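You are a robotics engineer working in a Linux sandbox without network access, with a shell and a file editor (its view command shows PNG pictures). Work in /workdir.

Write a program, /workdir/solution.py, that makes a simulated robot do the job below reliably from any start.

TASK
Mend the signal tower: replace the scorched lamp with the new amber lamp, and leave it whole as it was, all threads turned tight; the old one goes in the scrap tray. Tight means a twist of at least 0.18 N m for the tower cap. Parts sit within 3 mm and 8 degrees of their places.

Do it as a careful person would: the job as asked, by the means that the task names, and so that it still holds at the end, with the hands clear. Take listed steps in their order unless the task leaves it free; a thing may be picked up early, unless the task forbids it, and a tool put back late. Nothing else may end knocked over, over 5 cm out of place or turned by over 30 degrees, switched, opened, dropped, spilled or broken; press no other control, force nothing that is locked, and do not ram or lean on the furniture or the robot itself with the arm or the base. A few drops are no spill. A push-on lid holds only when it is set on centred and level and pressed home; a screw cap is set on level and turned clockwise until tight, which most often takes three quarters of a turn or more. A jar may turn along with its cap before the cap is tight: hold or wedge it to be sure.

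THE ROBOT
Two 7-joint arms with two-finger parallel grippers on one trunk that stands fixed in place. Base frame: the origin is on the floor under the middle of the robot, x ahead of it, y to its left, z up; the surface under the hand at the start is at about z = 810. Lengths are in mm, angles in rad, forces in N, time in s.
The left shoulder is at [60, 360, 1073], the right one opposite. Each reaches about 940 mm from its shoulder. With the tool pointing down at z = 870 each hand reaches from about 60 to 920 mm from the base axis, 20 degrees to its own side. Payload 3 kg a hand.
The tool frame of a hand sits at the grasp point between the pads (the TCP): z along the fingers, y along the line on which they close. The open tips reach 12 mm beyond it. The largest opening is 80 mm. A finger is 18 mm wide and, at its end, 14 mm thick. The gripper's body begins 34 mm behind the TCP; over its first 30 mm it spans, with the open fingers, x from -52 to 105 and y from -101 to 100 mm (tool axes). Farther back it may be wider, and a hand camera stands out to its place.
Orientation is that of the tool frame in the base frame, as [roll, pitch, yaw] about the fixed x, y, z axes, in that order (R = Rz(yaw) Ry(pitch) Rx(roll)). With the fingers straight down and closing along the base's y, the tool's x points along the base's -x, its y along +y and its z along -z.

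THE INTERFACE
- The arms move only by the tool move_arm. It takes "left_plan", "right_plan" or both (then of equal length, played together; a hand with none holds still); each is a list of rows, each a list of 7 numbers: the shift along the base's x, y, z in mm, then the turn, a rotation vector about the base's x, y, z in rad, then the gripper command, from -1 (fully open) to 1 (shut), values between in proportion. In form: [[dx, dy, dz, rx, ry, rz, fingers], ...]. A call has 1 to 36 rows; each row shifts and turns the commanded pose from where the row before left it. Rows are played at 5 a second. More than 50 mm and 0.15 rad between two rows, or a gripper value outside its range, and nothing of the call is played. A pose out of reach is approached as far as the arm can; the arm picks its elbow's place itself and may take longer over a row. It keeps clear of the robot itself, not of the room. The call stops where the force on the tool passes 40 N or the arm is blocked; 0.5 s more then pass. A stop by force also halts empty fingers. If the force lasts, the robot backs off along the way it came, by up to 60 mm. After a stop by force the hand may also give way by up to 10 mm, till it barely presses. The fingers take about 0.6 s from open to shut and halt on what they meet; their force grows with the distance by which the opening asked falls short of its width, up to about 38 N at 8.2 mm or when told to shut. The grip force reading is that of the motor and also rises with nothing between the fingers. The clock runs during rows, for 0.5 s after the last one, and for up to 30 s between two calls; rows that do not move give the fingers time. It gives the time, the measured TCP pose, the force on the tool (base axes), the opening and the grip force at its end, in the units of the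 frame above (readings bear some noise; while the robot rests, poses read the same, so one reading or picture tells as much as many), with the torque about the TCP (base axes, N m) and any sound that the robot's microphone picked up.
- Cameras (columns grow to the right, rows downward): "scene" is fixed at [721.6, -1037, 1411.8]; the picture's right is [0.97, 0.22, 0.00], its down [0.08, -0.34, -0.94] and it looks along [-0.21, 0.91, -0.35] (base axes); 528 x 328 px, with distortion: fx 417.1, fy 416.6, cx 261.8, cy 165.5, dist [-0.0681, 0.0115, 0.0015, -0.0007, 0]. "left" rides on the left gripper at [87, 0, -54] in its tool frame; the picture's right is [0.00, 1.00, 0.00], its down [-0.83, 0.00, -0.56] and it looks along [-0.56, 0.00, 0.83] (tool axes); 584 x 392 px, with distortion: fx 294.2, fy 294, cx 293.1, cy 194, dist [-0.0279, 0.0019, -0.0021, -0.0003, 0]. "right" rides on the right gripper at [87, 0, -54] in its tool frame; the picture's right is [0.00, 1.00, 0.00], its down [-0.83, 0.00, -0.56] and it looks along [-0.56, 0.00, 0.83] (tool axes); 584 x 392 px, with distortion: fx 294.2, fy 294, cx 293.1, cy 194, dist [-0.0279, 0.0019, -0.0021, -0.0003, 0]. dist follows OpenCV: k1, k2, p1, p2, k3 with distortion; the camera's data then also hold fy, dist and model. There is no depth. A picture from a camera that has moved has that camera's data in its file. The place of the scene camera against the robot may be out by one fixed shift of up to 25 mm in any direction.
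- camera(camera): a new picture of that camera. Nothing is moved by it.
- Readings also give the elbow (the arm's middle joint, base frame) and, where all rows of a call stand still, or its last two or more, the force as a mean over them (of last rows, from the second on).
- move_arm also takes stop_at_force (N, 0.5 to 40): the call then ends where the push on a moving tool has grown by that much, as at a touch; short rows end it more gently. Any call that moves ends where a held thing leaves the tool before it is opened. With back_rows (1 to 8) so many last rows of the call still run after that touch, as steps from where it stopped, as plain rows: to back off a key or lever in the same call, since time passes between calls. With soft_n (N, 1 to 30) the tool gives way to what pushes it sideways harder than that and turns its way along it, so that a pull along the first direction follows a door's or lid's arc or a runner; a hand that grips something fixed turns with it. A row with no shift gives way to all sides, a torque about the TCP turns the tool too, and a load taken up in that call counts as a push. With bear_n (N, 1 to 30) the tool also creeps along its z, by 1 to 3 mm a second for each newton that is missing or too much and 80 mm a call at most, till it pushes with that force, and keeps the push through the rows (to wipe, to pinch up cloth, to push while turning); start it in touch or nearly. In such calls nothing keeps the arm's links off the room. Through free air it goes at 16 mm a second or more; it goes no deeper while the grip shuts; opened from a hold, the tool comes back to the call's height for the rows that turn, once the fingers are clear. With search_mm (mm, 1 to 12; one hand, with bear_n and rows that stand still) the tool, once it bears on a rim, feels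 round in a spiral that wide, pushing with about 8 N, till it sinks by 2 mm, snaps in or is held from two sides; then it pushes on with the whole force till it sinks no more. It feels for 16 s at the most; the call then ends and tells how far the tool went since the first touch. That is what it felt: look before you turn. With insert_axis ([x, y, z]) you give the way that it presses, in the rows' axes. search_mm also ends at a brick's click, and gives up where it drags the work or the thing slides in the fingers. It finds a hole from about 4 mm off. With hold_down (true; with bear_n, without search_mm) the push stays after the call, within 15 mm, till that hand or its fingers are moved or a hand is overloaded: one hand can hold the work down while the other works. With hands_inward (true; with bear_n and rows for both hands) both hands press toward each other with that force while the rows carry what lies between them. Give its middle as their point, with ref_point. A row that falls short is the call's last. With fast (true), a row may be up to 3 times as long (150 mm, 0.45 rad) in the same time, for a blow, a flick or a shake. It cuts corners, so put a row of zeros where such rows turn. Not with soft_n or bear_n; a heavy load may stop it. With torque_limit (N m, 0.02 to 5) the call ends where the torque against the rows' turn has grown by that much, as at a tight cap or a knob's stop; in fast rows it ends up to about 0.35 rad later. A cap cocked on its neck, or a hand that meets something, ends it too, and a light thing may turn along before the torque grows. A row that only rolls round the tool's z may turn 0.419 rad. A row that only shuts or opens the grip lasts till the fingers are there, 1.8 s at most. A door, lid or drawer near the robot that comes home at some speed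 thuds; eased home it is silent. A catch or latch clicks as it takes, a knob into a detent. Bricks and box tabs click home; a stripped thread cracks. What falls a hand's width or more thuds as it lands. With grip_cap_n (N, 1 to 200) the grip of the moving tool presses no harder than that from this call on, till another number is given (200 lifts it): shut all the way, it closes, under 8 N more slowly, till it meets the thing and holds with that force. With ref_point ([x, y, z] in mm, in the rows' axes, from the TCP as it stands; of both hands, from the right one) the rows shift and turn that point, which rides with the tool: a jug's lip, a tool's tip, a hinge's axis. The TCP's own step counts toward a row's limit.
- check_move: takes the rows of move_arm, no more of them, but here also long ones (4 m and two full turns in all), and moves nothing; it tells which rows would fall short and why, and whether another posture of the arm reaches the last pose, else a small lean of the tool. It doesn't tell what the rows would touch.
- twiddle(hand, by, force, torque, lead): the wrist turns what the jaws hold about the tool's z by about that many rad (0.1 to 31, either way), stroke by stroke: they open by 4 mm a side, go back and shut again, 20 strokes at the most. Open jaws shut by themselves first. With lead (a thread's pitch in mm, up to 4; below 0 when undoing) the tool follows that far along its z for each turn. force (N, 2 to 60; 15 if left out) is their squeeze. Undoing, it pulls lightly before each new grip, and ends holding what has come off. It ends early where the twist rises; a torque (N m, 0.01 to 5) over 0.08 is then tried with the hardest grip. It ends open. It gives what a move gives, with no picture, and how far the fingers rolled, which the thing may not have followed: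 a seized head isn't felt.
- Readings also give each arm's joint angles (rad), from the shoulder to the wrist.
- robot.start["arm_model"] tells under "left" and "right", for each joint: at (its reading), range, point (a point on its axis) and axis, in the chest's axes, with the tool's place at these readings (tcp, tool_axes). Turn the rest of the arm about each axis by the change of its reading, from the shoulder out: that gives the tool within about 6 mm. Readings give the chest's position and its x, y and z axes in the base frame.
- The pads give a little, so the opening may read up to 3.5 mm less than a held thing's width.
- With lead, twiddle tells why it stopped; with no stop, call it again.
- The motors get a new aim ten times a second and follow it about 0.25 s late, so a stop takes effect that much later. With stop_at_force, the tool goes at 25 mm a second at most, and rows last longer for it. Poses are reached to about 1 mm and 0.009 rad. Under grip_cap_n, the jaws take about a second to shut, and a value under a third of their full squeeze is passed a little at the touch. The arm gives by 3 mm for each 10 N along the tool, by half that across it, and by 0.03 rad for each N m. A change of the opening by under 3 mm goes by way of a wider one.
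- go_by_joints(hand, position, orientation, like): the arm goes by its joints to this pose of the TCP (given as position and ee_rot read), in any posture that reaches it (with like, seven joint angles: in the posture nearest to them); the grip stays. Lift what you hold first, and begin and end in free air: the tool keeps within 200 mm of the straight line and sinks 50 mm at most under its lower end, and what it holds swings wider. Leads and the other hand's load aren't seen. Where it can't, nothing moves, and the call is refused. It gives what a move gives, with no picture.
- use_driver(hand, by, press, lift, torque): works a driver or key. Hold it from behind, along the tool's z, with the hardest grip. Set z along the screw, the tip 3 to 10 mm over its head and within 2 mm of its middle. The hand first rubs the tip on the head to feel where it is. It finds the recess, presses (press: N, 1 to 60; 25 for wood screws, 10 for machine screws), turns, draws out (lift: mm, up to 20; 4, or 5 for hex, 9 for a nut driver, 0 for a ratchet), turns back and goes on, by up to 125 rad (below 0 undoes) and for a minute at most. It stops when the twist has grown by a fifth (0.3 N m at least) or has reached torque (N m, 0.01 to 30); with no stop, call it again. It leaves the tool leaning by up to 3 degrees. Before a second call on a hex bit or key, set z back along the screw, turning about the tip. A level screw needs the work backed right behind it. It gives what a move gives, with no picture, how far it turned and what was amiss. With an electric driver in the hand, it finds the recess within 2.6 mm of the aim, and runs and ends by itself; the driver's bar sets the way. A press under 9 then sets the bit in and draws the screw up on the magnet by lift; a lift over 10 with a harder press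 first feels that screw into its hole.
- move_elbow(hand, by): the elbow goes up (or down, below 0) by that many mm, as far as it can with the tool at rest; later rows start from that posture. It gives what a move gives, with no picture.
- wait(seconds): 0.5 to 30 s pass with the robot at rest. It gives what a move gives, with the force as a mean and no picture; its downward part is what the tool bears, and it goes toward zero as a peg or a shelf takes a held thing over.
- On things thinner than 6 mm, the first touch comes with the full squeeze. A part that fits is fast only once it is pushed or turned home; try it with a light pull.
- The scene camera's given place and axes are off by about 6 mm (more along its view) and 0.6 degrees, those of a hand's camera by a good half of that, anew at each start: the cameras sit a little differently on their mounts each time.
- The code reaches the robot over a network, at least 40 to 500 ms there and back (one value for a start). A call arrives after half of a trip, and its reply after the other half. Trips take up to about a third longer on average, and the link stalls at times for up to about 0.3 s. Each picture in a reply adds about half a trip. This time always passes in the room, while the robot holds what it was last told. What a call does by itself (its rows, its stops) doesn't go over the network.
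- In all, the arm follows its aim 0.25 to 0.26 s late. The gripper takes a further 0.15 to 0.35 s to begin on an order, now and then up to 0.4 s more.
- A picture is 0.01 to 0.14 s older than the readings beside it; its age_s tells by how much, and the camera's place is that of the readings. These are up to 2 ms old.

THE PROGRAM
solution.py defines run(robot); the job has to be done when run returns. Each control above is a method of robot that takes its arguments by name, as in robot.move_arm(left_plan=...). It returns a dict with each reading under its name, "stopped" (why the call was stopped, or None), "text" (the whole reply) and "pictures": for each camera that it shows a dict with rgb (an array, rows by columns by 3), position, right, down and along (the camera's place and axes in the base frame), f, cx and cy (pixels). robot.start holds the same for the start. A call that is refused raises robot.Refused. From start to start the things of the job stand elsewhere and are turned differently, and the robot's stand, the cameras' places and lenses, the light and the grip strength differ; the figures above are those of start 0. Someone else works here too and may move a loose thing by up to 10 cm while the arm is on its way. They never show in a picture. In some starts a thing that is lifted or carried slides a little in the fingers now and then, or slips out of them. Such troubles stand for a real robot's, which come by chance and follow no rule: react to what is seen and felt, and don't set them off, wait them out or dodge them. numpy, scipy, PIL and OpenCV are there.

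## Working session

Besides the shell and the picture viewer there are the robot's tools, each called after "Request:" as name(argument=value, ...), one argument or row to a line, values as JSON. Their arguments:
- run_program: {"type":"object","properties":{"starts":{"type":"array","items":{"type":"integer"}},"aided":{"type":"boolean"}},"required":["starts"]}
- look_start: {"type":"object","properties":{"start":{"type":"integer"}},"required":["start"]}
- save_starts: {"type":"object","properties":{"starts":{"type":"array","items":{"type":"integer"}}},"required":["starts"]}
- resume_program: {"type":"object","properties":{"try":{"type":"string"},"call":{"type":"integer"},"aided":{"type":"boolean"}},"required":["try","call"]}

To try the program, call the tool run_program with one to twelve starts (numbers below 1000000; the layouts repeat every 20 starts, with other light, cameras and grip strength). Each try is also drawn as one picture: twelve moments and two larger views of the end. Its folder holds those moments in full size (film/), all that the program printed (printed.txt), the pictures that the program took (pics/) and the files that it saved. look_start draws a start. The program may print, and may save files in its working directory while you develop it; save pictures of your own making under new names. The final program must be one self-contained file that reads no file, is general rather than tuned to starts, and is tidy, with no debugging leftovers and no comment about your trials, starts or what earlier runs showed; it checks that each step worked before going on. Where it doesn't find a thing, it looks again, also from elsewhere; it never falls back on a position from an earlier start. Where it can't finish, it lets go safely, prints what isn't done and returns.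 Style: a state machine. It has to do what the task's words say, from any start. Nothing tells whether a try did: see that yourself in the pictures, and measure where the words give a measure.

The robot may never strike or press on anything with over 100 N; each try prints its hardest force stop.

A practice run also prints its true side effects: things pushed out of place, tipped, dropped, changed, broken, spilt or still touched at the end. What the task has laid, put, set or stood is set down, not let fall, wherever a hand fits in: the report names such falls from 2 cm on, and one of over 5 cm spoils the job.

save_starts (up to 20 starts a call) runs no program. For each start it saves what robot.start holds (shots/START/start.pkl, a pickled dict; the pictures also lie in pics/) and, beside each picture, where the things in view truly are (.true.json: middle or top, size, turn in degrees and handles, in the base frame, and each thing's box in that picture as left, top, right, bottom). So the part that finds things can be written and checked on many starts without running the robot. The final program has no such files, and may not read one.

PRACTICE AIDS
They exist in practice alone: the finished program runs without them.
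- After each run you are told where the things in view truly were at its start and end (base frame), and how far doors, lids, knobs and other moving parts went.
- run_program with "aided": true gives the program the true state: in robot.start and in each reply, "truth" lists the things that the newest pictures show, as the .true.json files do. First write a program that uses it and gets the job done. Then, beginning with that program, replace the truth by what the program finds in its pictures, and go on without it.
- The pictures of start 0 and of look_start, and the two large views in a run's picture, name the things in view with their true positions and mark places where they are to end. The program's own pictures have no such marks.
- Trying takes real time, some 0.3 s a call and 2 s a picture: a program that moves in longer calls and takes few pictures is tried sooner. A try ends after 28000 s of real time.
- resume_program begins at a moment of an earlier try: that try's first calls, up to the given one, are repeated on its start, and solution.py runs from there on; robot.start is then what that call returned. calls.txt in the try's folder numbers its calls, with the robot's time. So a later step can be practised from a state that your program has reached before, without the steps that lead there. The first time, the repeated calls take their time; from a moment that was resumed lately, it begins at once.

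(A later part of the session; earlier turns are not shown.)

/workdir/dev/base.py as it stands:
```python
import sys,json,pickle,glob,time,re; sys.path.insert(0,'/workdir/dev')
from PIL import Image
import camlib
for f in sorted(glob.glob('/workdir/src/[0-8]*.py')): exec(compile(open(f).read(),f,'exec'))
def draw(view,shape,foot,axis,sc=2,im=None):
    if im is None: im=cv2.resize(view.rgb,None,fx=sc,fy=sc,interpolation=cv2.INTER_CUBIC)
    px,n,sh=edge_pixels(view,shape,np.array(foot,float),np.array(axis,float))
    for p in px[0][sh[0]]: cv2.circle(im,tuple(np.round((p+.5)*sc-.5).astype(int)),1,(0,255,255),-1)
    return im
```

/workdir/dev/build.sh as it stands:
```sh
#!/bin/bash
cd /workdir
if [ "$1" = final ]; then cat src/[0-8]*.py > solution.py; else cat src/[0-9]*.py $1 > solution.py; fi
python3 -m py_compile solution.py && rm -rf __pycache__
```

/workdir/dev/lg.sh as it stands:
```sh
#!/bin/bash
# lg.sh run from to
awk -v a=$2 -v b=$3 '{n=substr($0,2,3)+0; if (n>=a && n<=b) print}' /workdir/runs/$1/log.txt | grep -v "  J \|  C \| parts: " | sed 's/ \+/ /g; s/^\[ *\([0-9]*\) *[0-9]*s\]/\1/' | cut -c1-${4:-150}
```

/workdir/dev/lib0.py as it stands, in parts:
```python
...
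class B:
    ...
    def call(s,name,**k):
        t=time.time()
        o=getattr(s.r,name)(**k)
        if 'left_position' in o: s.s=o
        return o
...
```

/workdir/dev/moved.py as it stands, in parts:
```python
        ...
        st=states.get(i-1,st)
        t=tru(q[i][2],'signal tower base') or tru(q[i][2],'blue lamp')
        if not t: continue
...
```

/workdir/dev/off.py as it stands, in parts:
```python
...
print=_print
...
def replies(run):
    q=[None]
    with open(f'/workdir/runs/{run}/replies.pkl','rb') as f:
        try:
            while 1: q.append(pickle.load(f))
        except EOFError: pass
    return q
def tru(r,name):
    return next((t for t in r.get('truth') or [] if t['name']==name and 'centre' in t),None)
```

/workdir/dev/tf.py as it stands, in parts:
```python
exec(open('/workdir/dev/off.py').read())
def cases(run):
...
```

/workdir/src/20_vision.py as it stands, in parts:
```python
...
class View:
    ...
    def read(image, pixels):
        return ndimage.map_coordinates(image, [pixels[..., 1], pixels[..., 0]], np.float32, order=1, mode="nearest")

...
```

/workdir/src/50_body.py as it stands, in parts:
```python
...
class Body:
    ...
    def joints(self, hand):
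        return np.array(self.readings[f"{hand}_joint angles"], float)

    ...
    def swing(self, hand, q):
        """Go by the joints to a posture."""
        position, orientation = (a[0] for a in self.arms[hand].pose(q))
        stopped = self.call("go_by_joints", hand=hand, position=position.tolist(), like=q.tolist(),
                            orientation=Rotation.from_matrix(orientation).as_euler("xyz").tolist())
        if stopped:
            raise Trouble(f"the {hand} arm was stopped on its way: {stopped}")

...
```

```bash
cd /workdir; cat > /tmp/t6.py <<'E'
exec(open('/workdir/dev/off.py').read())
np.set_printoptions(precision=2)
rows=[]
for run in sorted(glob.glob('/workdir/runs/02[023]_*')):
    run=run.split('/')[-1]; q=replies(run); last=None
    for r in q[1:]:
        if r[0]=='go_by_joints' and last:
            h=r[1]['hand']; rows.append((h,np.array(last[h+'_joint angles']),np.array(r[2][h+'_joint angles']),last[h+'_width']<60,np.array(r[1]['like'])))
        if r[0]!='camera': last=r[2]
pickle.dump(rows,open('/tmp/rows.pkl','wb'))
for held in (False,True):
    S=[r for r in rows if r[3]==held]
    print('held',held,len(S),'dq7',np.percentile([abs(r[2][6]-r[1][6]) for r in S],[50,90,99,100]),'min q7',np.percentile([min(r[2][6],r[1][6]) for r in S],[0,1,5,10]))
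    print('  off like',np.percentile([np.abs(r[2]-r[4]).max() for r in S],[50,90,99,100]))
for h,a,b,held,like in rows:
    if held and (min(a[6],b[6])<-1.8 or abs(a[6]-b[6])>2.2): print(h,a,b)
E
timeout 570 python3 -u /tmp/t6.py | cut -c1-200 | head -70
```

```text
held False 885 dq7 [0.33 1.44 2.47 3.11] min q7 [-3.17 -3.06 -2.56 -1.93]
  off like [0.02 0.06 0.16 0.28]
held True 319 dq7 [0.1  1.08 1.93 2.87] min q7 [-3.12 -2.99 -2.94 -2.66]
  off like [0.02 0.06 0.14 0.22]
right [ 0.55  0.41 -0.02  1.67 -0.29  0.4  -2.74] [ 0.57  0.28 -0.02  1.76 -0.31  0.44 -2.7 ]
right [ 0.57  0.28 -0.02  1.76 -0.31  0.44 -2.7 ] [ 0.3   0.36  0.    2.08 -1.3   0.41 -1.34]
right [ 0.98  0.46 -0.36  2.04 -1.02  0.76 -0.98] [ 0.66  0.12 -0.16  2.1  -0.67  0.15 -2.35]
right [ 0.66  0.12 -0.16  2.1  -0.67  0.15 -2.35] [ 0.65  0.39 -0.15  1.75 -0.34  0.22 -2.66]
right [ 0.41  0.51  0.13  1.27 -0.07  1.36 -2.95] [ 0.71  0.39  0.04  1.34 -0.01  1.42 -2.4 ]
right [ 0.71  0.39  0.04  1.34 -0.01  1.42 -2.4 ] [ 0.7   0.6   0.04  1.7  -0.03  0.84 -2.39]
right [ 0.48  0.51  0.03  1.24 -0.01  1.39 -2.29] [ 0.5   0.27  0.06  1.54 -0.01  1.33 -2.23]
right [ 0.5   0.27  0.06  1.54 -0.01  1.33 -2.23] [ 0.46  0.27 -0.01  2.2   0.01  0.67 -2.52]
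right [ 0.47  0.22  0.04  1.88 -0.2   0.49 -2.83] [ 0.6   0.18 -0.2   1.77 -0.58  1.18 -1.47]
right [ 0.39  0.59  0.4   1.19 -0.23  1.4  -2.96] [ 0.58 -0.01  0.06  1.89  0.    1.26 -2.5 ]
right [ 0.58 -0.01  0.06  1.89  0.    1.26 -2.5 ] [ 0.65  0.3  -0.01  2.19  0.    0.65 -2.5 ]
right [ 0.64  0.33  0.04  1.62 -0.17  0.87 -2.73] [ 0.99  0.82 -0.37  0.95  0.2   1.07 -2.95]
right [ 0.99  0.82 -0.37  0.95  0.2   1.07 -2.95] [ 0.93  1.15 -0.32  0.83  0.24  0.85 -2.94]
right [ 0.68  0.24 -0.04  1.91 -0.26  0.31 -2.8 ] [ 0.75  0.05 -0.03  2.09 -0.38  0.34 -2.63]
right [ 0.75  0.05 -0.03  2.09 -0.38  0.34 -2.63] [ 0.8   0.29 -0.22  2.17 -0.99  0.74 -1.09]
right [ 0.51  0.35 -0.18  2.14 -1.76  0.31 -0.96] [ 0.63  0.    0.03  2.26 -1.13  0.25 -1.8 ]
right [ 0.62  0.    0.03  2.26 -1.12  0.24 -1.81] [ 0.34  0.19  0.19  2.35 -1.56  0.61 -0.92]
right [-0.25  0.55  1.02  1.5  -0.46  1.35 -2.96] [-0.22  0.53  1.02  1.38 -0.44  1.47 -2.98]
right [-0.22  0.53  1.02  1.38 -0.44  1.47 -2.98] [ 0.74  0.33  0.04  1.79 -0.01  1.02 -2.35]
right [ 0.74  0.33  0.04  1.79 -0.01  1.02 -2.35] [ 0.73  0.5   0.06  1.87 -0.04  0.77 -2.34]
right [ 0.51  0.34  0.04  1.5  -0.02  1.3  -2.25] [ 0.54  0.13  0.07  1.74 -0.01  1.28 -2.18]
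right [ 0.54  0.13  0.07  1.74 -0.01  1.28 -2.18] [ 0.42  0.17  0.06  2.37 -0.02  0.6  -2.65]
right [ 0.39  0.08  0.13  2.12 -0.46  0.28 -2.58] [ 0.67 -0.15 -0.2   2.24 -0.87  0.94 -1.48]
right [-0.27  0.55  1.05  1.51 -0.48  1.35 -2.96] [-0.24  0.54  1.05  1.4  -0.46  1.47 -2.98]
right [-0.24  0.54  1.05  1.4  -0.46  1.47 -2.98] [ 0.76  0.35  0.03  1.76 -0.01  1.03 -2.35]
right [ 0.76  0.35  0.03  1.76 -0.01  1.03 -2.35] [ 0.75  0.52  0.05  1.83 -0.04  0.78 -2.32]
right [ 0.51  0.33  0.03  1.51 -0.01  1.3  -2.25] [ 0.54  0.13  0.07  1.74 -0.01  1.28 -2.19]
right [ 0.54  0.13  0.07  1.74 -0.01  1.28 -2.19] [ 0.43  0.16  0.05  2.38 -0.02  0.61 -2.46]
right [ 0.37  0.08  0.15  2.12 -0.45  0.28 -2.58] [ 0.67 -0.15 -0.21  2.23 -0.86  0.94 -1.49]
right [ 0.23  0.14  0.22  1.87  0.5   0.89 -1.23] [ 0.13  0.46  0.13  1.35  0.43  1.49 -1.91]
right [ 0.13  0.46  0.13  1.35  0.44  1.49 -1.91] [ 0.16  0.42  0.15  1.38  0.44  1.48 -1.86]
right [ 0.16  0.42  0.15  1.38  0.44  1.48 -1.86] [ 0.26  0.44  0.15  1.38  0.43  1.49 -1.93]
right [ 0.25  0.44  0.18  1.36  0.42  1.51 -1.91] [ 0.14  0.46  0.12  1.34  0.44  1.5  -1.91]
right [ 0.14  0.46  0.12  1.34  0.44  1.5  -1.91] [ 0.17  0.43  0.14  1.36  0.45  1.49 -1.86]
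right [ 0.17  0.43  0.14  1.36  0.45  1.49 -1.86] [ 0.27  0.45  0.15  1.36  0.43  1.5  -1.93]
right [ 0.25  0.45  0.18  1.35  0.43  1.51 -1.92] [ 0.14 -0.04  0.14  1.89  0.48  1.52 -2.07]
right [ 0.14 -0.04  0.14  1.89  0.48  1.52 -2.07] [ 0.16  0.17  0.17  2.34  0.73  0.78 -2.16]
right [-0.35  0.43  0.99  1.62 -0.37  1.3  -2.98] [-0.04 -0.76 -0.08  2.23 -0.05  1.67 -0.11]
right [-0.04 -0.76 -0.08  2.23 -0.05  1.67 -0.11] [ 0.32  0.14  0.06  2.44 -0.01  0.56 -2.75]
right [ 0.43  0.26  0.04  1.62 -0.01  1.27 -2.67] [ 0.45  0.11  0.06  1.75 -0.01  1.29 -2.63]
right [ 0.45  0.11  0.06  1.75 -0.01  1.29 -2.63] [ 0.64  0.33  0.04  2.12 -0.02  0.7  -2.62]
right [ 0.34  0.01  0.12  2.22 -0.29  0.23 -2.78] [ 0.56 -0.21 -0.2   2.31 -0.89  0.87 -1.56]
left [ 0.88  0.7   0.    1.57 -1.17  0.65 -1.36] [ 1.04  0.91 -0.4   1.26 -0.58  0.52 -1.83]
left [ 1.04  0.91 -0.4   1.26 -0.58  0.52 -1.83] [ 1.04  1.   -0.41  1.24 -0.6   0.48 -1.76]
right [ 0.15  0.75  0.98  1.2  -0.6   1.48 -2.94] [-0.04 -0.01  0.54  1.71 -0.33  1.58 -1.53]
right [ 0.41 -0.12  0.06  1.92 -0.02  1.35 -1.09] [ 1.03  0.52  0.07  1.6  -0.04  1.03 -2.04]
right [ 1.03  0.52  0.07  1.6  -0.04  1.03 -2.04] [ 0.94  0.77  0.06  1.4  -0.05  0.98 -2.13]
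right [ 0.71  0.54  0.07  1.21 -0.04  1.39 -2.2 ] [ 0.74  0.34  0.1   1.52 -0.04  1.28 -2.12]
right [ 0.74  0.34  0.1   1.52 -0.04  1.28 -2.12] [ 0.72  0.27  0.05  2.21 -0.02  0.66 -2.18]
right [ 0.68  0.22  0.08  1.95 -0.16  0.29 -2.95] [ 0.72  0.09  0.08  2.05 -0.22  0.33 -2.86]
right [ 0.72  0.09  0.08  2.05 -0.22  0.33 -2.86] [ 0.81  0.14 -0.17  2.37 -1.24  0.58 -1.1 ]
left [ 0.26  0.27 -0.16  2.29 -1.61  0.5  -0.87] [ 0.28 -0.25 -0.09  2.14 -0.84  0.87 -1.81]
left [ 0.28 -0.25 -0.09  2.14 -0.84  0.87 -1.81] [ 0.88  0.43 -0.1   1.52 -0.6   1.69 -0.89]
right [ 0.45  0.57  0.31  1.2  -0.17  1.39 -2.96] [ 0.25 -0.09  0.07  1.71 -0.12  1.53 -1.53]
right [-0.04 -0.76 -0.08  2.23 -0.06  1.67 -0.11] [ 0.56  0.1   0.09  2.12 -0.02  0.92 -2.48]
right [ 0.56  0.1   0.09  2.12 -0.02  0.92 -2.48] [ 0.66  0.3  -0.01  2.19 -0.    0.64 -2.49]
right [ 0.62  0.57  0.05  1.15 -0.02  1.42 -2.48] [ 0.66  0.34  0.08  1.5  -0.02  1.3  -2.41]
right [ 0.66  0.34  0.08  1.5  -0.02  1.3  -2.41] [ 0.43  0.11 -0.04  2.45  0.02  0.59 -2.42]
right [ 0.71  0.24 -0.06  1.92 -0.23  0.3  -2.81] [ 0.79  0.08 -0.09  2.12 -0.41  0.28 -2.59]
right [ 0.79  0.08 -0.09  2.12 -0.41  0.28 -2.59] [ 0.88  0.29 -0.3   2.17 -0.96  0.73 -1.1 ]
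left [ 0.64  0.38  0.07  2.07 -0.04  0.7  -2.41] [ 0.46  0.17  0.01  1.45  0.    1.53 -2.32]
left [ 0.46  0.17  0.01  1.45  0.    1.53 -2.32] [ 0.45  0.27  0.01  1.4   0.    1.47 -2.35]
left [ 0.45  0.27  0.01  1.4   0.    1.47 -2.35] [ 0.44  0.25  0.02  1.66 -0.    1.23 -2.33]
right [ 0.57  0.35 -0.04  1.52  0.01  1.28 -3.  ] [ 0.55 -0.11 -0.07  2.18 -0.    1.08 -2.66]
right [ 0.55 -0.11 -0.07  2.18 -0.    1.08 -2.66] [ 0.46  0.19  0.02  2.37 -0.    0.59 -2.66]
right [ 0.55  0.16  0.01  1.85 -0.17  0.81 -2.65] [ 0.55  0.13  0.02  1.76 -0.16  0.93 -2.67]
```

```bash
cd /workdir; wc -l runs/022_start32/calls.txt; sed -n 136,146p runs/022_start32/calls.txt; cat > dev/e12.py <<'E'

RESUME = ("022_start32", 141)
def _experiment(job):
    b = job.body
    a = np.array([0.47, 0.48, 0.18, 1.3, -0.04, 1.21, -0.31])
    c = np.array([0.83, 0.47, 0.13, 1.19, -0.79, 1.07, -1.97])
    def attempt(label, q):
        try:
            b.swing("left", q)
            print(label, "ok", np.round(b.joints("left"), 2).tolist())
            return True
        except Trouble as t:
            print(label, t)
    attempt("a", a)
    attempt("c", c)
    for s in (0.5, 0.75, 0.875, 1.0):
        attempt(f"share {s}", a + s * (c - a))
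    attempt("back", a)
    attempt("c without roll", np.append(c[:6], -0.9))
    attempt("c", c)
    attempt("back", a)
    attempt("right arm away", a)
    b.swing("right", job.planner.rest["right"] + [-0.8, 0, 0, 0, 0, 0, 0])
    attempt("c", c)
E
dev/build.sh dev/e12.py
```

```text
297 runs/022_start32/calls.txt
136 325.8 s move_arm
137 326.7 s move_arm
138 327.7 s move_arm
139 328.6 s move_arm
140 330.6 s move_arm
141 334.3 s move_arm
142 338.9 s go_by_joints
143 342.2 s go_by_joints
144 343.4 s wait
145 343.7 s camera
146 349.7 s go_by_joints
```

Request:
resume_program(
  try="022_start32",
  call=141,
  aided=true,
)

```text
start 32: the program ran to its end; ended at 349 s after 13 calls; force stops 0; side effects: st worn is still touched; picture: runs/024_start32/film.png
truly, at the start (base frame, mm): blue lamp middle [680.0, 30.0, 916.0], turned -90.0 degrees; green lamp middle [680.0, 30.0, 954.0], turned -90.0 degrees; amber lamp middle [746.0, -41.0, 831.0], turned -139.0 degrees; red lamp middle [680.0, 30.0, 1030.0], turned -90.0 degrees; tower cap middle [680.0, 30.0, 1059.0], turned -90.0 degrees; scorched lamp middle [680.0, 30.0, 992.0], turned -90.0 degrees; scrap tray top [700.0, -200.0, 814.0], turned -93.0 degrees; near mouse wheel middle [900.0, 164.0, 1142.0], turned to 0.0 degrees (shut 0.0, open 360.0)
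truly, at the end (base frame, mm): blue lamp middle [681.0, 33.0, 917.0], turned -92.0 degrees; green lamp middle [681.0, 33.0, 955.0], turned -91.0 degrees; amber lamp middle [746.0, -41.0, 831.0], turned -139.0 degrees; red lamp middle [558.0, -73.0, 831.0], turned -108.0 degrees; tower cap middle [672.0, 196.0, 822.0], turned 129.0 degrees; scorched lamp middle [598.0, -203.0, 1243.0], turned 16.0 degrees; scrap tray top [700.0, -200.0, 814.0], turned -93.0 degrees; scrap tray middle [700.0, -200.0, 825.0], turned -93.0 degrees
truly, parts that move: near mouse wheel turns from 0 (shut) to 360 (open) degrees: 0 at the start, 0 to 0 on the way, 0 at the end; near computer button slides from 0 (shut) to 2 (open) mm: -0 at the start, -0 to -0 on the way, -0 at the end; stabiliser button slides from 0 (shut) to 2 (open) mm: -0 at the start, -0 to -0 on the way, -0 at the end
[142] a ok [0.47, 0.48, 0.18, 1.31, -0.04, 1.2, -0.31]
[142] c go_by_joints was refused: it found no way there; nothing moved
[143] share 0.5 ok [0.63, 0.48, 0.18, 1.24, -0.43, 1.14, -1.13]
[144] share 0.75 ok [0.73, 0.47, 0.16, 1.22, -0.61, 1.11, -1.55]
[145] share 0.875 ok [0.76, 0.48, 0.17, 1.2, -0.72, 1.1, -1.76]
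[146] share 1.0 ok [0.8, 0.47, 0.18, 1.19, -0.82, 1.08, -1.96]
[146] back go_by_joints was refused: it found no way there; nothing moved
[147] c without roll ok [0.87, 0.47, 0.08, 1.18, -0.76, 1.07, -0.92]
[148] c ok [0.79, 0.47, 0.18, 1.19, -0.82, 1.09, -1.96]
[148] back go_by_joints was refused: it found no way there; nothing moved
[148] right arm away go_by_joints was refused: it found no way there; nothing moved
[150] c ok [0.79, 0.47, 0.19, 1.19, -0.82, 1.08, -1.96]
[150] END mended False troubles 0 t real 297
```

```bash
cd /workdir; cat > /tmp/t7.py <<'E'
exec(open('/workdir/dev/off.py').read())
for run,lo,hi in (('024_start32',1,99),('022_start32',118,150)):
    q=replies(run)
    for i,r in enumerate(q[1:],1):
        if lo<=i<=hi:
            t=[tru(r[2],n) for n in ('signal tower base','blue lamp','green lamp')]
            print(run,i,r[0],r[2].get('left_position'),[(x['centre'],x['yaw'],x['tilt']) if x else None for x in t])
E
timeout 200 python3 /tmp/t7.py | cut -c1-220
```

```text
024_start32 1 go_by_joints [655.6, -61.2, 1128.5] [([681.0, 32.0, 937.0], -95.0, 0), ([681.0, 33.0, 917.0], -92.0, 0), ([681.0, 33.0, 955.0], -91.0, 0)]
024_start32 2 go_by_joints [639.8, -126.0, 1177.4] [([681.0, 32.0, 937.0], -95.0, 0), ([681.0, 33.0, 917.0], -92.0, 0), ([681.0, 33.0, 955.0], -91.0, 0)]
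024_start32 3 go_by_joints [623.8, -163.4, 1211.2] [([681.0, 32.0, 937.0], -95.0, 0), ([681.0, 33.0, 917.0], -92.0, 0), ([681.0, 33.0, 955.0], -91.0, 0)]
024_start32 4 go_by_joints [613.4, -183.3, 1229.2] [None, ([681.0, 33.0, 917.0], -92.0, 0), ([681.0, 33.0, 955.0], -91.0, 0)]
024_start32 5 go_by_joints [600.3, -203.1, 1248.7] [None, ([681.0, 33.0, 917.0], -92.0, 0), ([681.0, 33.0, 955.0], -91.0, 0)]
024_start32 6 go_by_joints [601.0, -202.9, 1249.1] [None, ([681.0, 33.0, 917.0], -92.0, 0), ([681.0, 33.0, 955.0], -91.0, 0)]
024_start32 7 go_by_joints [600.3, -202.8, 1248.4] [None, ([681.0, 33.0, 917.0], -92.0, 0), ([681.0, 33.0, 955.0], -91.0, 0)]
024_start32 8 go_by_joints [600.4, -203.3, 1248.4] [None, ([681.0, 33.0, 917.0], -92.0, 0), ([681.0, 33.0, 955.0], -91.0, 0)]
024_start32 9 go_by_joints [600.5, -203.3, 1248.4] [None, ([681.0, 33.0, 917.0], -92.0, 0), ([681.0, 33.0, 955.0], -91.0, 0)]
022_start32 118 wait [680.0, 30.1, 1112.0] [([680.0, 30.0, 937.0], -88.0, 0), ([680.0, 30.0, 917.0], -88.0, 0), ([680.0, 30.0, 954.0], -88.0, 0)]
022_start32 119 camera None [([680.0, 30.0, 937.0], -88.0, 0), ([680.0, 30.0, 917.0], -88.0, 0), ([680.0, 30.0, 954.0], -88.0, 0)]
022_start32 120 move_arm [680.4, 31.0, 1113.1] [([680.0, 30.0, 937.0], -88.0, 0), ([680.0, 30.0, 917.0], -88.0, 0), ([680.0, 30.0, 954.0], -88.0, 0)]
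022_start32 121 move_arm [679.0, 30.9, 997.5] [([680.0, 30.0, 937.0], -88.0, 0), ([680.0, 30.0, 917.0], -88.0, 0), ([680.0, 30.0, 954.0], -88.0, 0)]
022_start32 122 move_arm [681.3, 31.4, 998.0] [([680.0, 30.0, 937.0], -88.0, 0), ([680.0, 30.0, 917.0], -88.0, 0), ([680.0, 30.0, 954.0], -88.0, 0)]
022_start32 123 move_arm [680.4, 31.3, 998.1] [([680.0, 30.0, 937.0], -88.0, 0), ([680.0, 30.0, 917.0], -88.0, 0), ([680.0, 30.0, 954.0], -88.0, 0)]
022_start32 124 move_arm [680.4, 31.3, 997.6] [([680.0, 30.0, 937.0], -88.0, 0), ([680.0, 30.0, 917.0], -88.0, 0), ([680.0, 30.0, 954.0], -88.0, 0)]
022_start32 125 move_arm [680.4, 32.0, 1111.2] [([679.0, 30.0, 988.0], -85.0, 0), ([679.0, 31.0, 968.0], -85.0, 0), ([679.0, 31.0, 1006.0], -85.0, 0)]
022_start32 126 move_arm [680.1, 31.5, 1111.8] [([678.0, 30.0, 937.0], -91.0, 0), ([678.0, 30.0, 917.0], -87.0, 0), ([678.0, 29.0, 954.0], -87.0, 0)]
022_start32 127 move_arm [680.2, 31.4, 1124.2] [([678.0, 30.0, 937.0], -91.0, 0), ([678.0, 30.0, 917.0], -87.0, 0), ([678.0, 29.0, 954.0], -87.0, 0)]
022_start32 128 move_arm [680.2, 31.3, 1124.0] [([678.0, 30.0, 937.0], -91.0, 0), ([678.0, 30.0, 917.0], -87.0, 0), ([678.0, 29.0, 954.0], -87.0, 0)]
022_start32 129 go_by_joints [659.1, 153.4, 1073.0] [([678.0, 30.0, 937.0], -91.0, 0), ([678.0, 30.0, 917.0], -87.0, 0), ([678.0, 29.0, 954.0], -87.0, 0)]
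022_start32 130 wait [659.5, 152.7, 1073.0] [([678.0, 30.0, 937.0], -91.0, 0), ([678.0, 30.0, 917.0], -87.0, 0), ([678.0, 29.0, 954.0], -87.0, 0)]
022_start32 131 camera None [([678.0, 30.0, 937.0], -91.0, 0), ([678.0, 30.0, 917.0], -87.0, 0), ([678.0, 29.0, 954.0], -87.0, 0)]
022_start32 132 go_by_joints [679.2, 30.1, 1112.4] [([678.0, 30.0, 937.0], -91.0, 0), ([678.0, 30.0, 917.0], -87.0, 0), ([678.0, 29.0, 954.0], -87.0, 0)]
022_start32 133 wait [679.1, 30.1, 1112.4] [([678.0, 30.0, 937.0], -91.0, 0), ([678.0, 30.0, 917.0], -87.0, 0), ([678.0, 29.0, 954.0], -87.0, 0)]
022_start32 134 camera None [([678.0, 30.0, 937.0], -91.0, 0), ([678.0, 30.0, 917.0], -87.0, 0), ([678.0, 29.0, 954.0], -87.0, 0)]
022_start32 135 move_arm [679.5, 31.1, 1112.4] [([678.0, 30.0, 937.0], -91.0, 0), ([678.0, 30.0, 917.0], -87.0, 0), ([678.0, 29.0, 954.0], -87.0, 0)]
022_start32 136 move_arm [675.9, 30.6, 995.8] [([678.0, 30.0, 937.0], -91.0, 0), ([678.0, 30.0, 917.0], -87.0, 0), ([678.0, 29.0, 954.0], -87.0, 0)]
022_start32 137 move_arm [678.7, 29.5, 998.0] [([678.0, 30.0, 937.0], -91.0, 0), ([678.0, 30.0, 917.0], -87.0, 0), ([678.0, 29.0, 954.0], -87.0, 0)]
022_start32 138 move_arm [680.0, 30.6, 999.0] [([678.0, 30.0, 937.0], -91.0, 0), ([678.0, 30.0, 917.0], -87.0, 0), ([678.0, 29.0, 954.0], -87.0, 0)]
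022_start32 139 move_arm [678.2, 30.8, 997.8] [([678.0, 30.0, 937.0], -91.0, 0), ([678.0, 30.0, 917.0], -87.0, 0), ([678.0, 29.0, 954.0], -87.0, 0)]
022_start32 140 move_arm [678.3, 30.9, 997.8] [([678.0, 30.0, 937.0], -91.0, 0), ([678.0, 30.0, 917.0], -87.0, 0), ([678.0, 29.0, 954.0], -87.0, 0)]
022_start32 141 move_arm [677.8, 30.7, 1111.8] [([678.0, 30.0, 937.0], -91.0, 0), ([678.0, 30.0, 917.0], -87.0, 0), ([678.0, 29.0, 955.0], -87.0, 0)]
022_start32 142 go_by_joints [653.8, -65.0, 1129.6] [([678.0, 30.0, 937.0], -91.0, 0), ([678.0, 30.0, 917.0], -87.0, 0), ([678.0, 29.0, 955.0], -87.0, 0)]
022_start32 143 go_by_joints [591.7, -41.8, 1081.3] [([678.0, 30.0, 937.0], -91.0, 0), ([678.0, 30.0, 917.0], -87.0, 0), ([678.0, 29.0, 955.0], -87.0, 0)]
022_start32 144 wait [591.5, -42.0, 1081.5] [([678.0, 30.0, 937.0], -91.0, 0), ([678.0, 30.0, 917.0], -87.0, 0), ([678.0, 29.0, 955.0], -87.0, 0)]
022_start32 145 camera None [([678.0, 30.0, 937.0], -91.0, 0), ([678.0, 30.0, 917.0], -87.0, 0), ([678.0, 29.0, 955.0], -87.0, 0)]
022_start32 146 go_by_joints [587.0, -199.1, 920.9] [([678.0, 30.0, 937.0], -91.0, 0), ([678.0, 30.0, 917.0], -87.0, 0), ([678.0, 29.0, 955.0], -87.0, 0)]
022_start32 147 wait [586.6, -199.2, 920.8] [([678.0, 30.0, 937.0], -91.0, 0), ([678.0, 30.0, 917.0], -87.0, 0), ([678.0, 29.0, 955.0], -87.0, 0)]
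022_start32 148 camera None [([678.0, 30.0, 937.0], -91.0, 0), ([678.0, 30.0, 917.0], -87.0, 0), ([678.0, 29.0, 955.0], -87.0, 0)]
022_start32 149 go_by_joints [689.6, -199.2, 950.4] [([678.0, 30.0, 937.0], -91.0, 0), ([678.0, 30.0, 917.0], -87.0, 0), ([678.0, 29.0, 955.0], -87.0, 0)]
022_start32 150 go_by_joints [689.7, -199.5, 901.2] [([678.0, 30.0, 937.0], -91.0, 0), ([678.0, 30.0, 917.0], -87.0, 0), ([678.0, 29.0, 955.0], -87.0, 0)]
```

View /workdir/runs/024_start32/film.png

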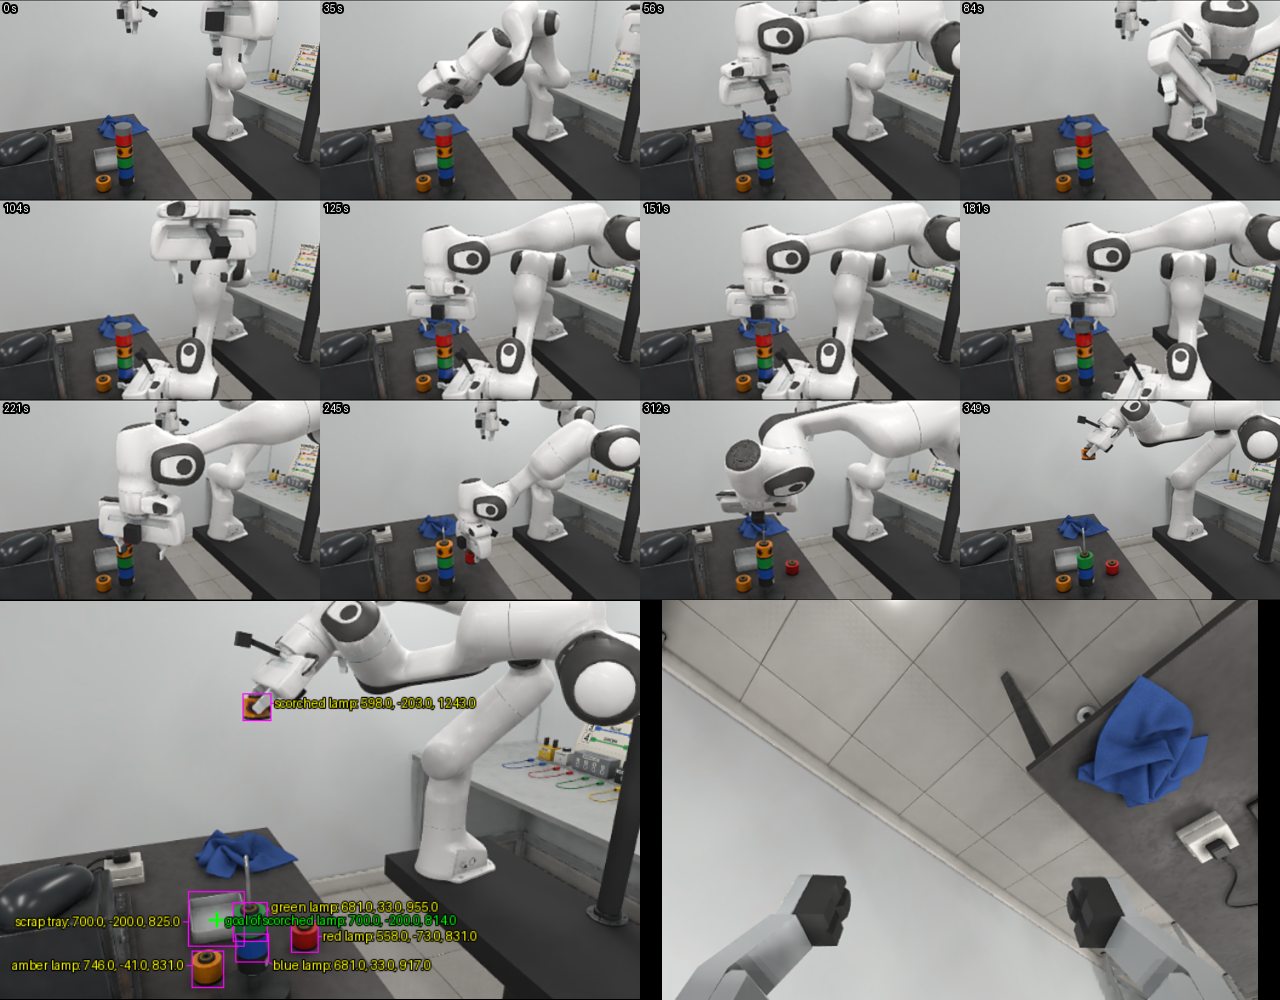

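```bash
cd /workdir; dev/lg.sh 022_start32 116 128 260; cat > /tmp/t8.py <<'E'
exec(open('/workdir/dev/off.py').read())
q=replies('022_start32')
for i in (123,124,125,126,127):
    r=q[i][2]; print(i,r['text'][:700].replace('\n',' | ')); print('   ',[(t['name'],t['centre'],t['tilt']) for t in r['truth'] if 'scorch' in t['name'] and 'centre' in t])
# any other tower lifts?
for run in sorted(glob.glob('/workdir/runs/0[12]*_start*')):
    run=run.split('/')[-1]
    try: q=replies(run)
    except Exception: continue
    hits=[(i,t['centre'][2],t['tilt']) for i,r in enumerate(q[1:],1) for t in [tru(r[2],'blue lamp')] if t and (abs(t['centre'][2]-916.5)>2 or t['tilt']>1)]
    if hits: print(run,hits)
E
timeout 500 python3 /tmp/t8.py | cut -c1-900
```

```text
119 tower [680.2 31.2 894.9] [ 0.2 1.2 -0.6] standing:0.97 standing:0.23
120 M l 1 [0.2 1.1 0. ] r0.01 -> [680.4, 31.0, 1113.1] F [-0.1, -0.1, 0.2] Mz 0.02 w 79.8 stop_a=6.0 
121 M l 5 [ -0.2 0.2 -115.2] r0.01 -> [679.0, 30.9, 997.5] F [-0.4, -0.4, -0.2] Mz 0.06 w 79.8 stop_a=6.0 
122 M l 1 [1.2 0.3 0.4] r0.01 -> [681.3, 31.4, 998.0] F [0.7, -1.0, 0.8] Mz -0.02 w 79.8 
123 M l 1 [-1.1 -0.2 -0.1] r0.01 -> [680.4, 31.3, 998.1] F [-0.5, -0.3, 1.1] Mz 0.02 w 79.8 
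124 M l 1 [0. 0. 0.] r0.00 -> [680.4, 31.3, 997.6] F [-0.8, -0.2, 0.2] Mz 0.02 w 49.0 
125 M l 15 [ 0. 0. 114.5] r0.00 -> [680.4, 32.0, 1111.2] F [0.0, -0.3, -18.2] Mz 0.03 w 5.0 soft_n=2 
125 !! TAKE: the scorched lamp didn't come up with the hand
125 RECOVER 
126 M l 1 [0. 0. 0.] r0.00 -> [680.1, 31.5, 1111.8] F [0.0, 0.0, 0.7] Mz 0.01 w 61.8 
127 M l 2 [ 0. 0. 11.6] r0.00 -> [680.2, 31.4, 1124.2] F [1.1, 0.9, 0.0] Mz -0.01 w 61.8 soft_n=2 
128 M l 1 [0. 0. 0.] r0.00 -> [680.2, 31.3, 1124.0] F [-0.4, -1.1, -0.2] Mz -0.01 w 79.9 
128 go look from left h-80 t50 cost 0.97
123 t: 284.9 | left_position: [680.4, 31.3, 998.1] | left_ee_rot: [3.134, -0.804, -1.914] | left_contact_force: [-0.5, -0.3, 1.1] | left_moment: [0.0, 0.0, 0.02] | left_width: 79.8 | left_finger_force: 0.1 | left_joint angles: [0.133, 0.593, 0.223, 1.527, 0.745, 1.183, 1.199] | left_elbow: [298.3, 310.2, 1290.0] | right_position: [360.0, -413.9, 1272.9] | right_ee_rot: [3.141, -0.003, -3.141] | right_contact_force: [0.7, -0.8, 0.4] | right_moment: [0.01, 0.01, -0.03] | right_width: 80.1 | right_finger_force: 0.0 | right_joint angles: [-0.038, -0.757, -0.084, 2.225, -0.058, 1.677, -0.105] | right_elbow: [-96.3, -360.2, 1360.4] | left joints allow a turn about the tool's z of: [5.585, -0.873] | chest position: [-0.1, -0.1, 1073.1] | c
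    [('scorched lamp', [680.0, 30.0, 992.0], 0)]
124 t: 286.7 | left_position: [680.4, 31.3, 997.6] | left_ee_rot: [3.135, -0.805, -1.913] | left_contact_force: [-0.8, -0.2, 0.2] | left_mean force: [0.23, -0.11, 0.07] | left_moment: [-0.02, -0.01, 0.02] | left_width: 49.0 | left_finger_force: 22.6 | left_joint angles: [0.133, 0.593, 0.223, 1.527, 0.745, 1.183, 1.199] | left_elbow: [298.3, 310.2, 1290.0] | right_position: [360.0, -413.8, 1272.9] | right_ee_rot: [3.141, -0.003, -3.141] | right_contact_force: [1.8, 0.7, 0.0] | right_mean force: [-0.18, -0.02, 0.16] | right_moment: [-0.01, 0.01, 0.01] | right_width: 80.1 | right_finger_force: 0.1 | right_joint angles: [-0.038, -0.757, -0.084, 2.225, -0.058, 1.677, -0.105] | right_elbow: [-96.3, -360.2, 1360.4] | left joints allow a tu
    [('scorched lamp', [680.0, 30.0, 993.0], 0)]
125 t: 290.4 | left_position: [680.4, 32.0, 1111.2] | left_ee_rot: [3.133, -0.805, -1.913] | left_contact_force: [0.0, -0.3, -18.2] | left_moment: [-0.02, 0.08, 0.03] | left_width: 5.0 | left_finger_force: 23.4 | left_joint angles: [0.122, 0.496, 0.223, 1.408, 0.719, 1.351, 1.344] | left_elbow: [276.3, 316.0, 1310.9] | right_position: [360.5, -413.8, 1272.8] | right_ee_rot: [3.141, -0.003, -3.141] | right_contact_force: [1.2, 0.2, -0.5] | right_moment: [-0.04, 0.0, -0.03] | right_width: 80.1 | right_finger_force: 0.0 | right_joint angles: [-0.038, -0.757, -0.084, 2.225, -0.058, 1.677, -0.105] | right_elbow: [-96.3, -360.2, 1360.4] | left joints allow a turn about the tool's z of: [5.76, -0.698] | chest position: [0.3, -0.0, 1073.1
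    [('scorched lamp', [679.0, 30.0, 1044.0], 0)]
126 t: 292.2 | left_position: [680.1, 31.5, 1111.8] | left_ee_rot: [3.14, -0.806, -1.917] | left_contact_force: [0.0, 0.0, 0.7] | left_mean force: [0.14, 0.2, -3.01] | left_moment: [0.02, -0.01, 0.01] | left_width: 61.8 | left_finger_force: 0.1 | left_joint angles: [0.122, 0.494, 0.225, 1.41, 0.723, 1.346, 1.342] | left_elbow: [276.3, 316.0, 1310.9] | right_position: [360.1, -413.8, 1272.9] | right_ee_rot: [3.141, -0.003, -3.141] | right_contact_force: [1.2, 0.6, 0.2] | right_mean force: [0.3, -0.07, -0.01] | right_moment: [0.01, -0.03, -0.03] | right_width: 80.1 | right_finger_force: 0.1 | right_joint angles: [-0.038, -0.757, -0.084, 2.225, -0.058, 1.677, -0.105] | right_elbow: [-96.3, -360.2, 1360.4] | left joints allow a turn abo
    [('scorched lamp', [678.0, 29.0, 992.0], 0)]
127 t: 293.3 | left_position: [680.2, 31.4, 1124.2] | left_ee_rot: [3.138, -0.804, -1.916] | left_contact_force: [1.1, 0.9, 0.0] | left_moment: [0.01, -0.02, -0.01] | left_width: 61.8 | left_finger_force: 0.1 | left_joint angles: [0.12, 0.489, 0.225, 1.391, 0.719, 1.365, 1.36] | left_elbow: [276.6, 313.8, 1315.5] | right_position: [360.1, -413.8, 1272.9] | right_ee_rot: [3.141, -0.003, -3.141] | right_contact_force: [0.3, 0.9, -0.9] | right_moment: [0.01, 0.02, -0.02] | right_width: 80.1 | right_finger_force: 0.1 | right_joint angles: [-0.038, -0.757, -0.084, 2.225, -0.058, 1.677, -0.105] | right_elbow: [-96.3, -360.2, 1360.4] | left joints allow a turn about the tool's z of: [5.76, -0.698] | chest position: [-0.1, -0.0, 1073.1] | c
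    [('scorched lamp', [678.0, 29.0, 992.0], 0)]
022_start32 [(125, 968.0, 0)]
```

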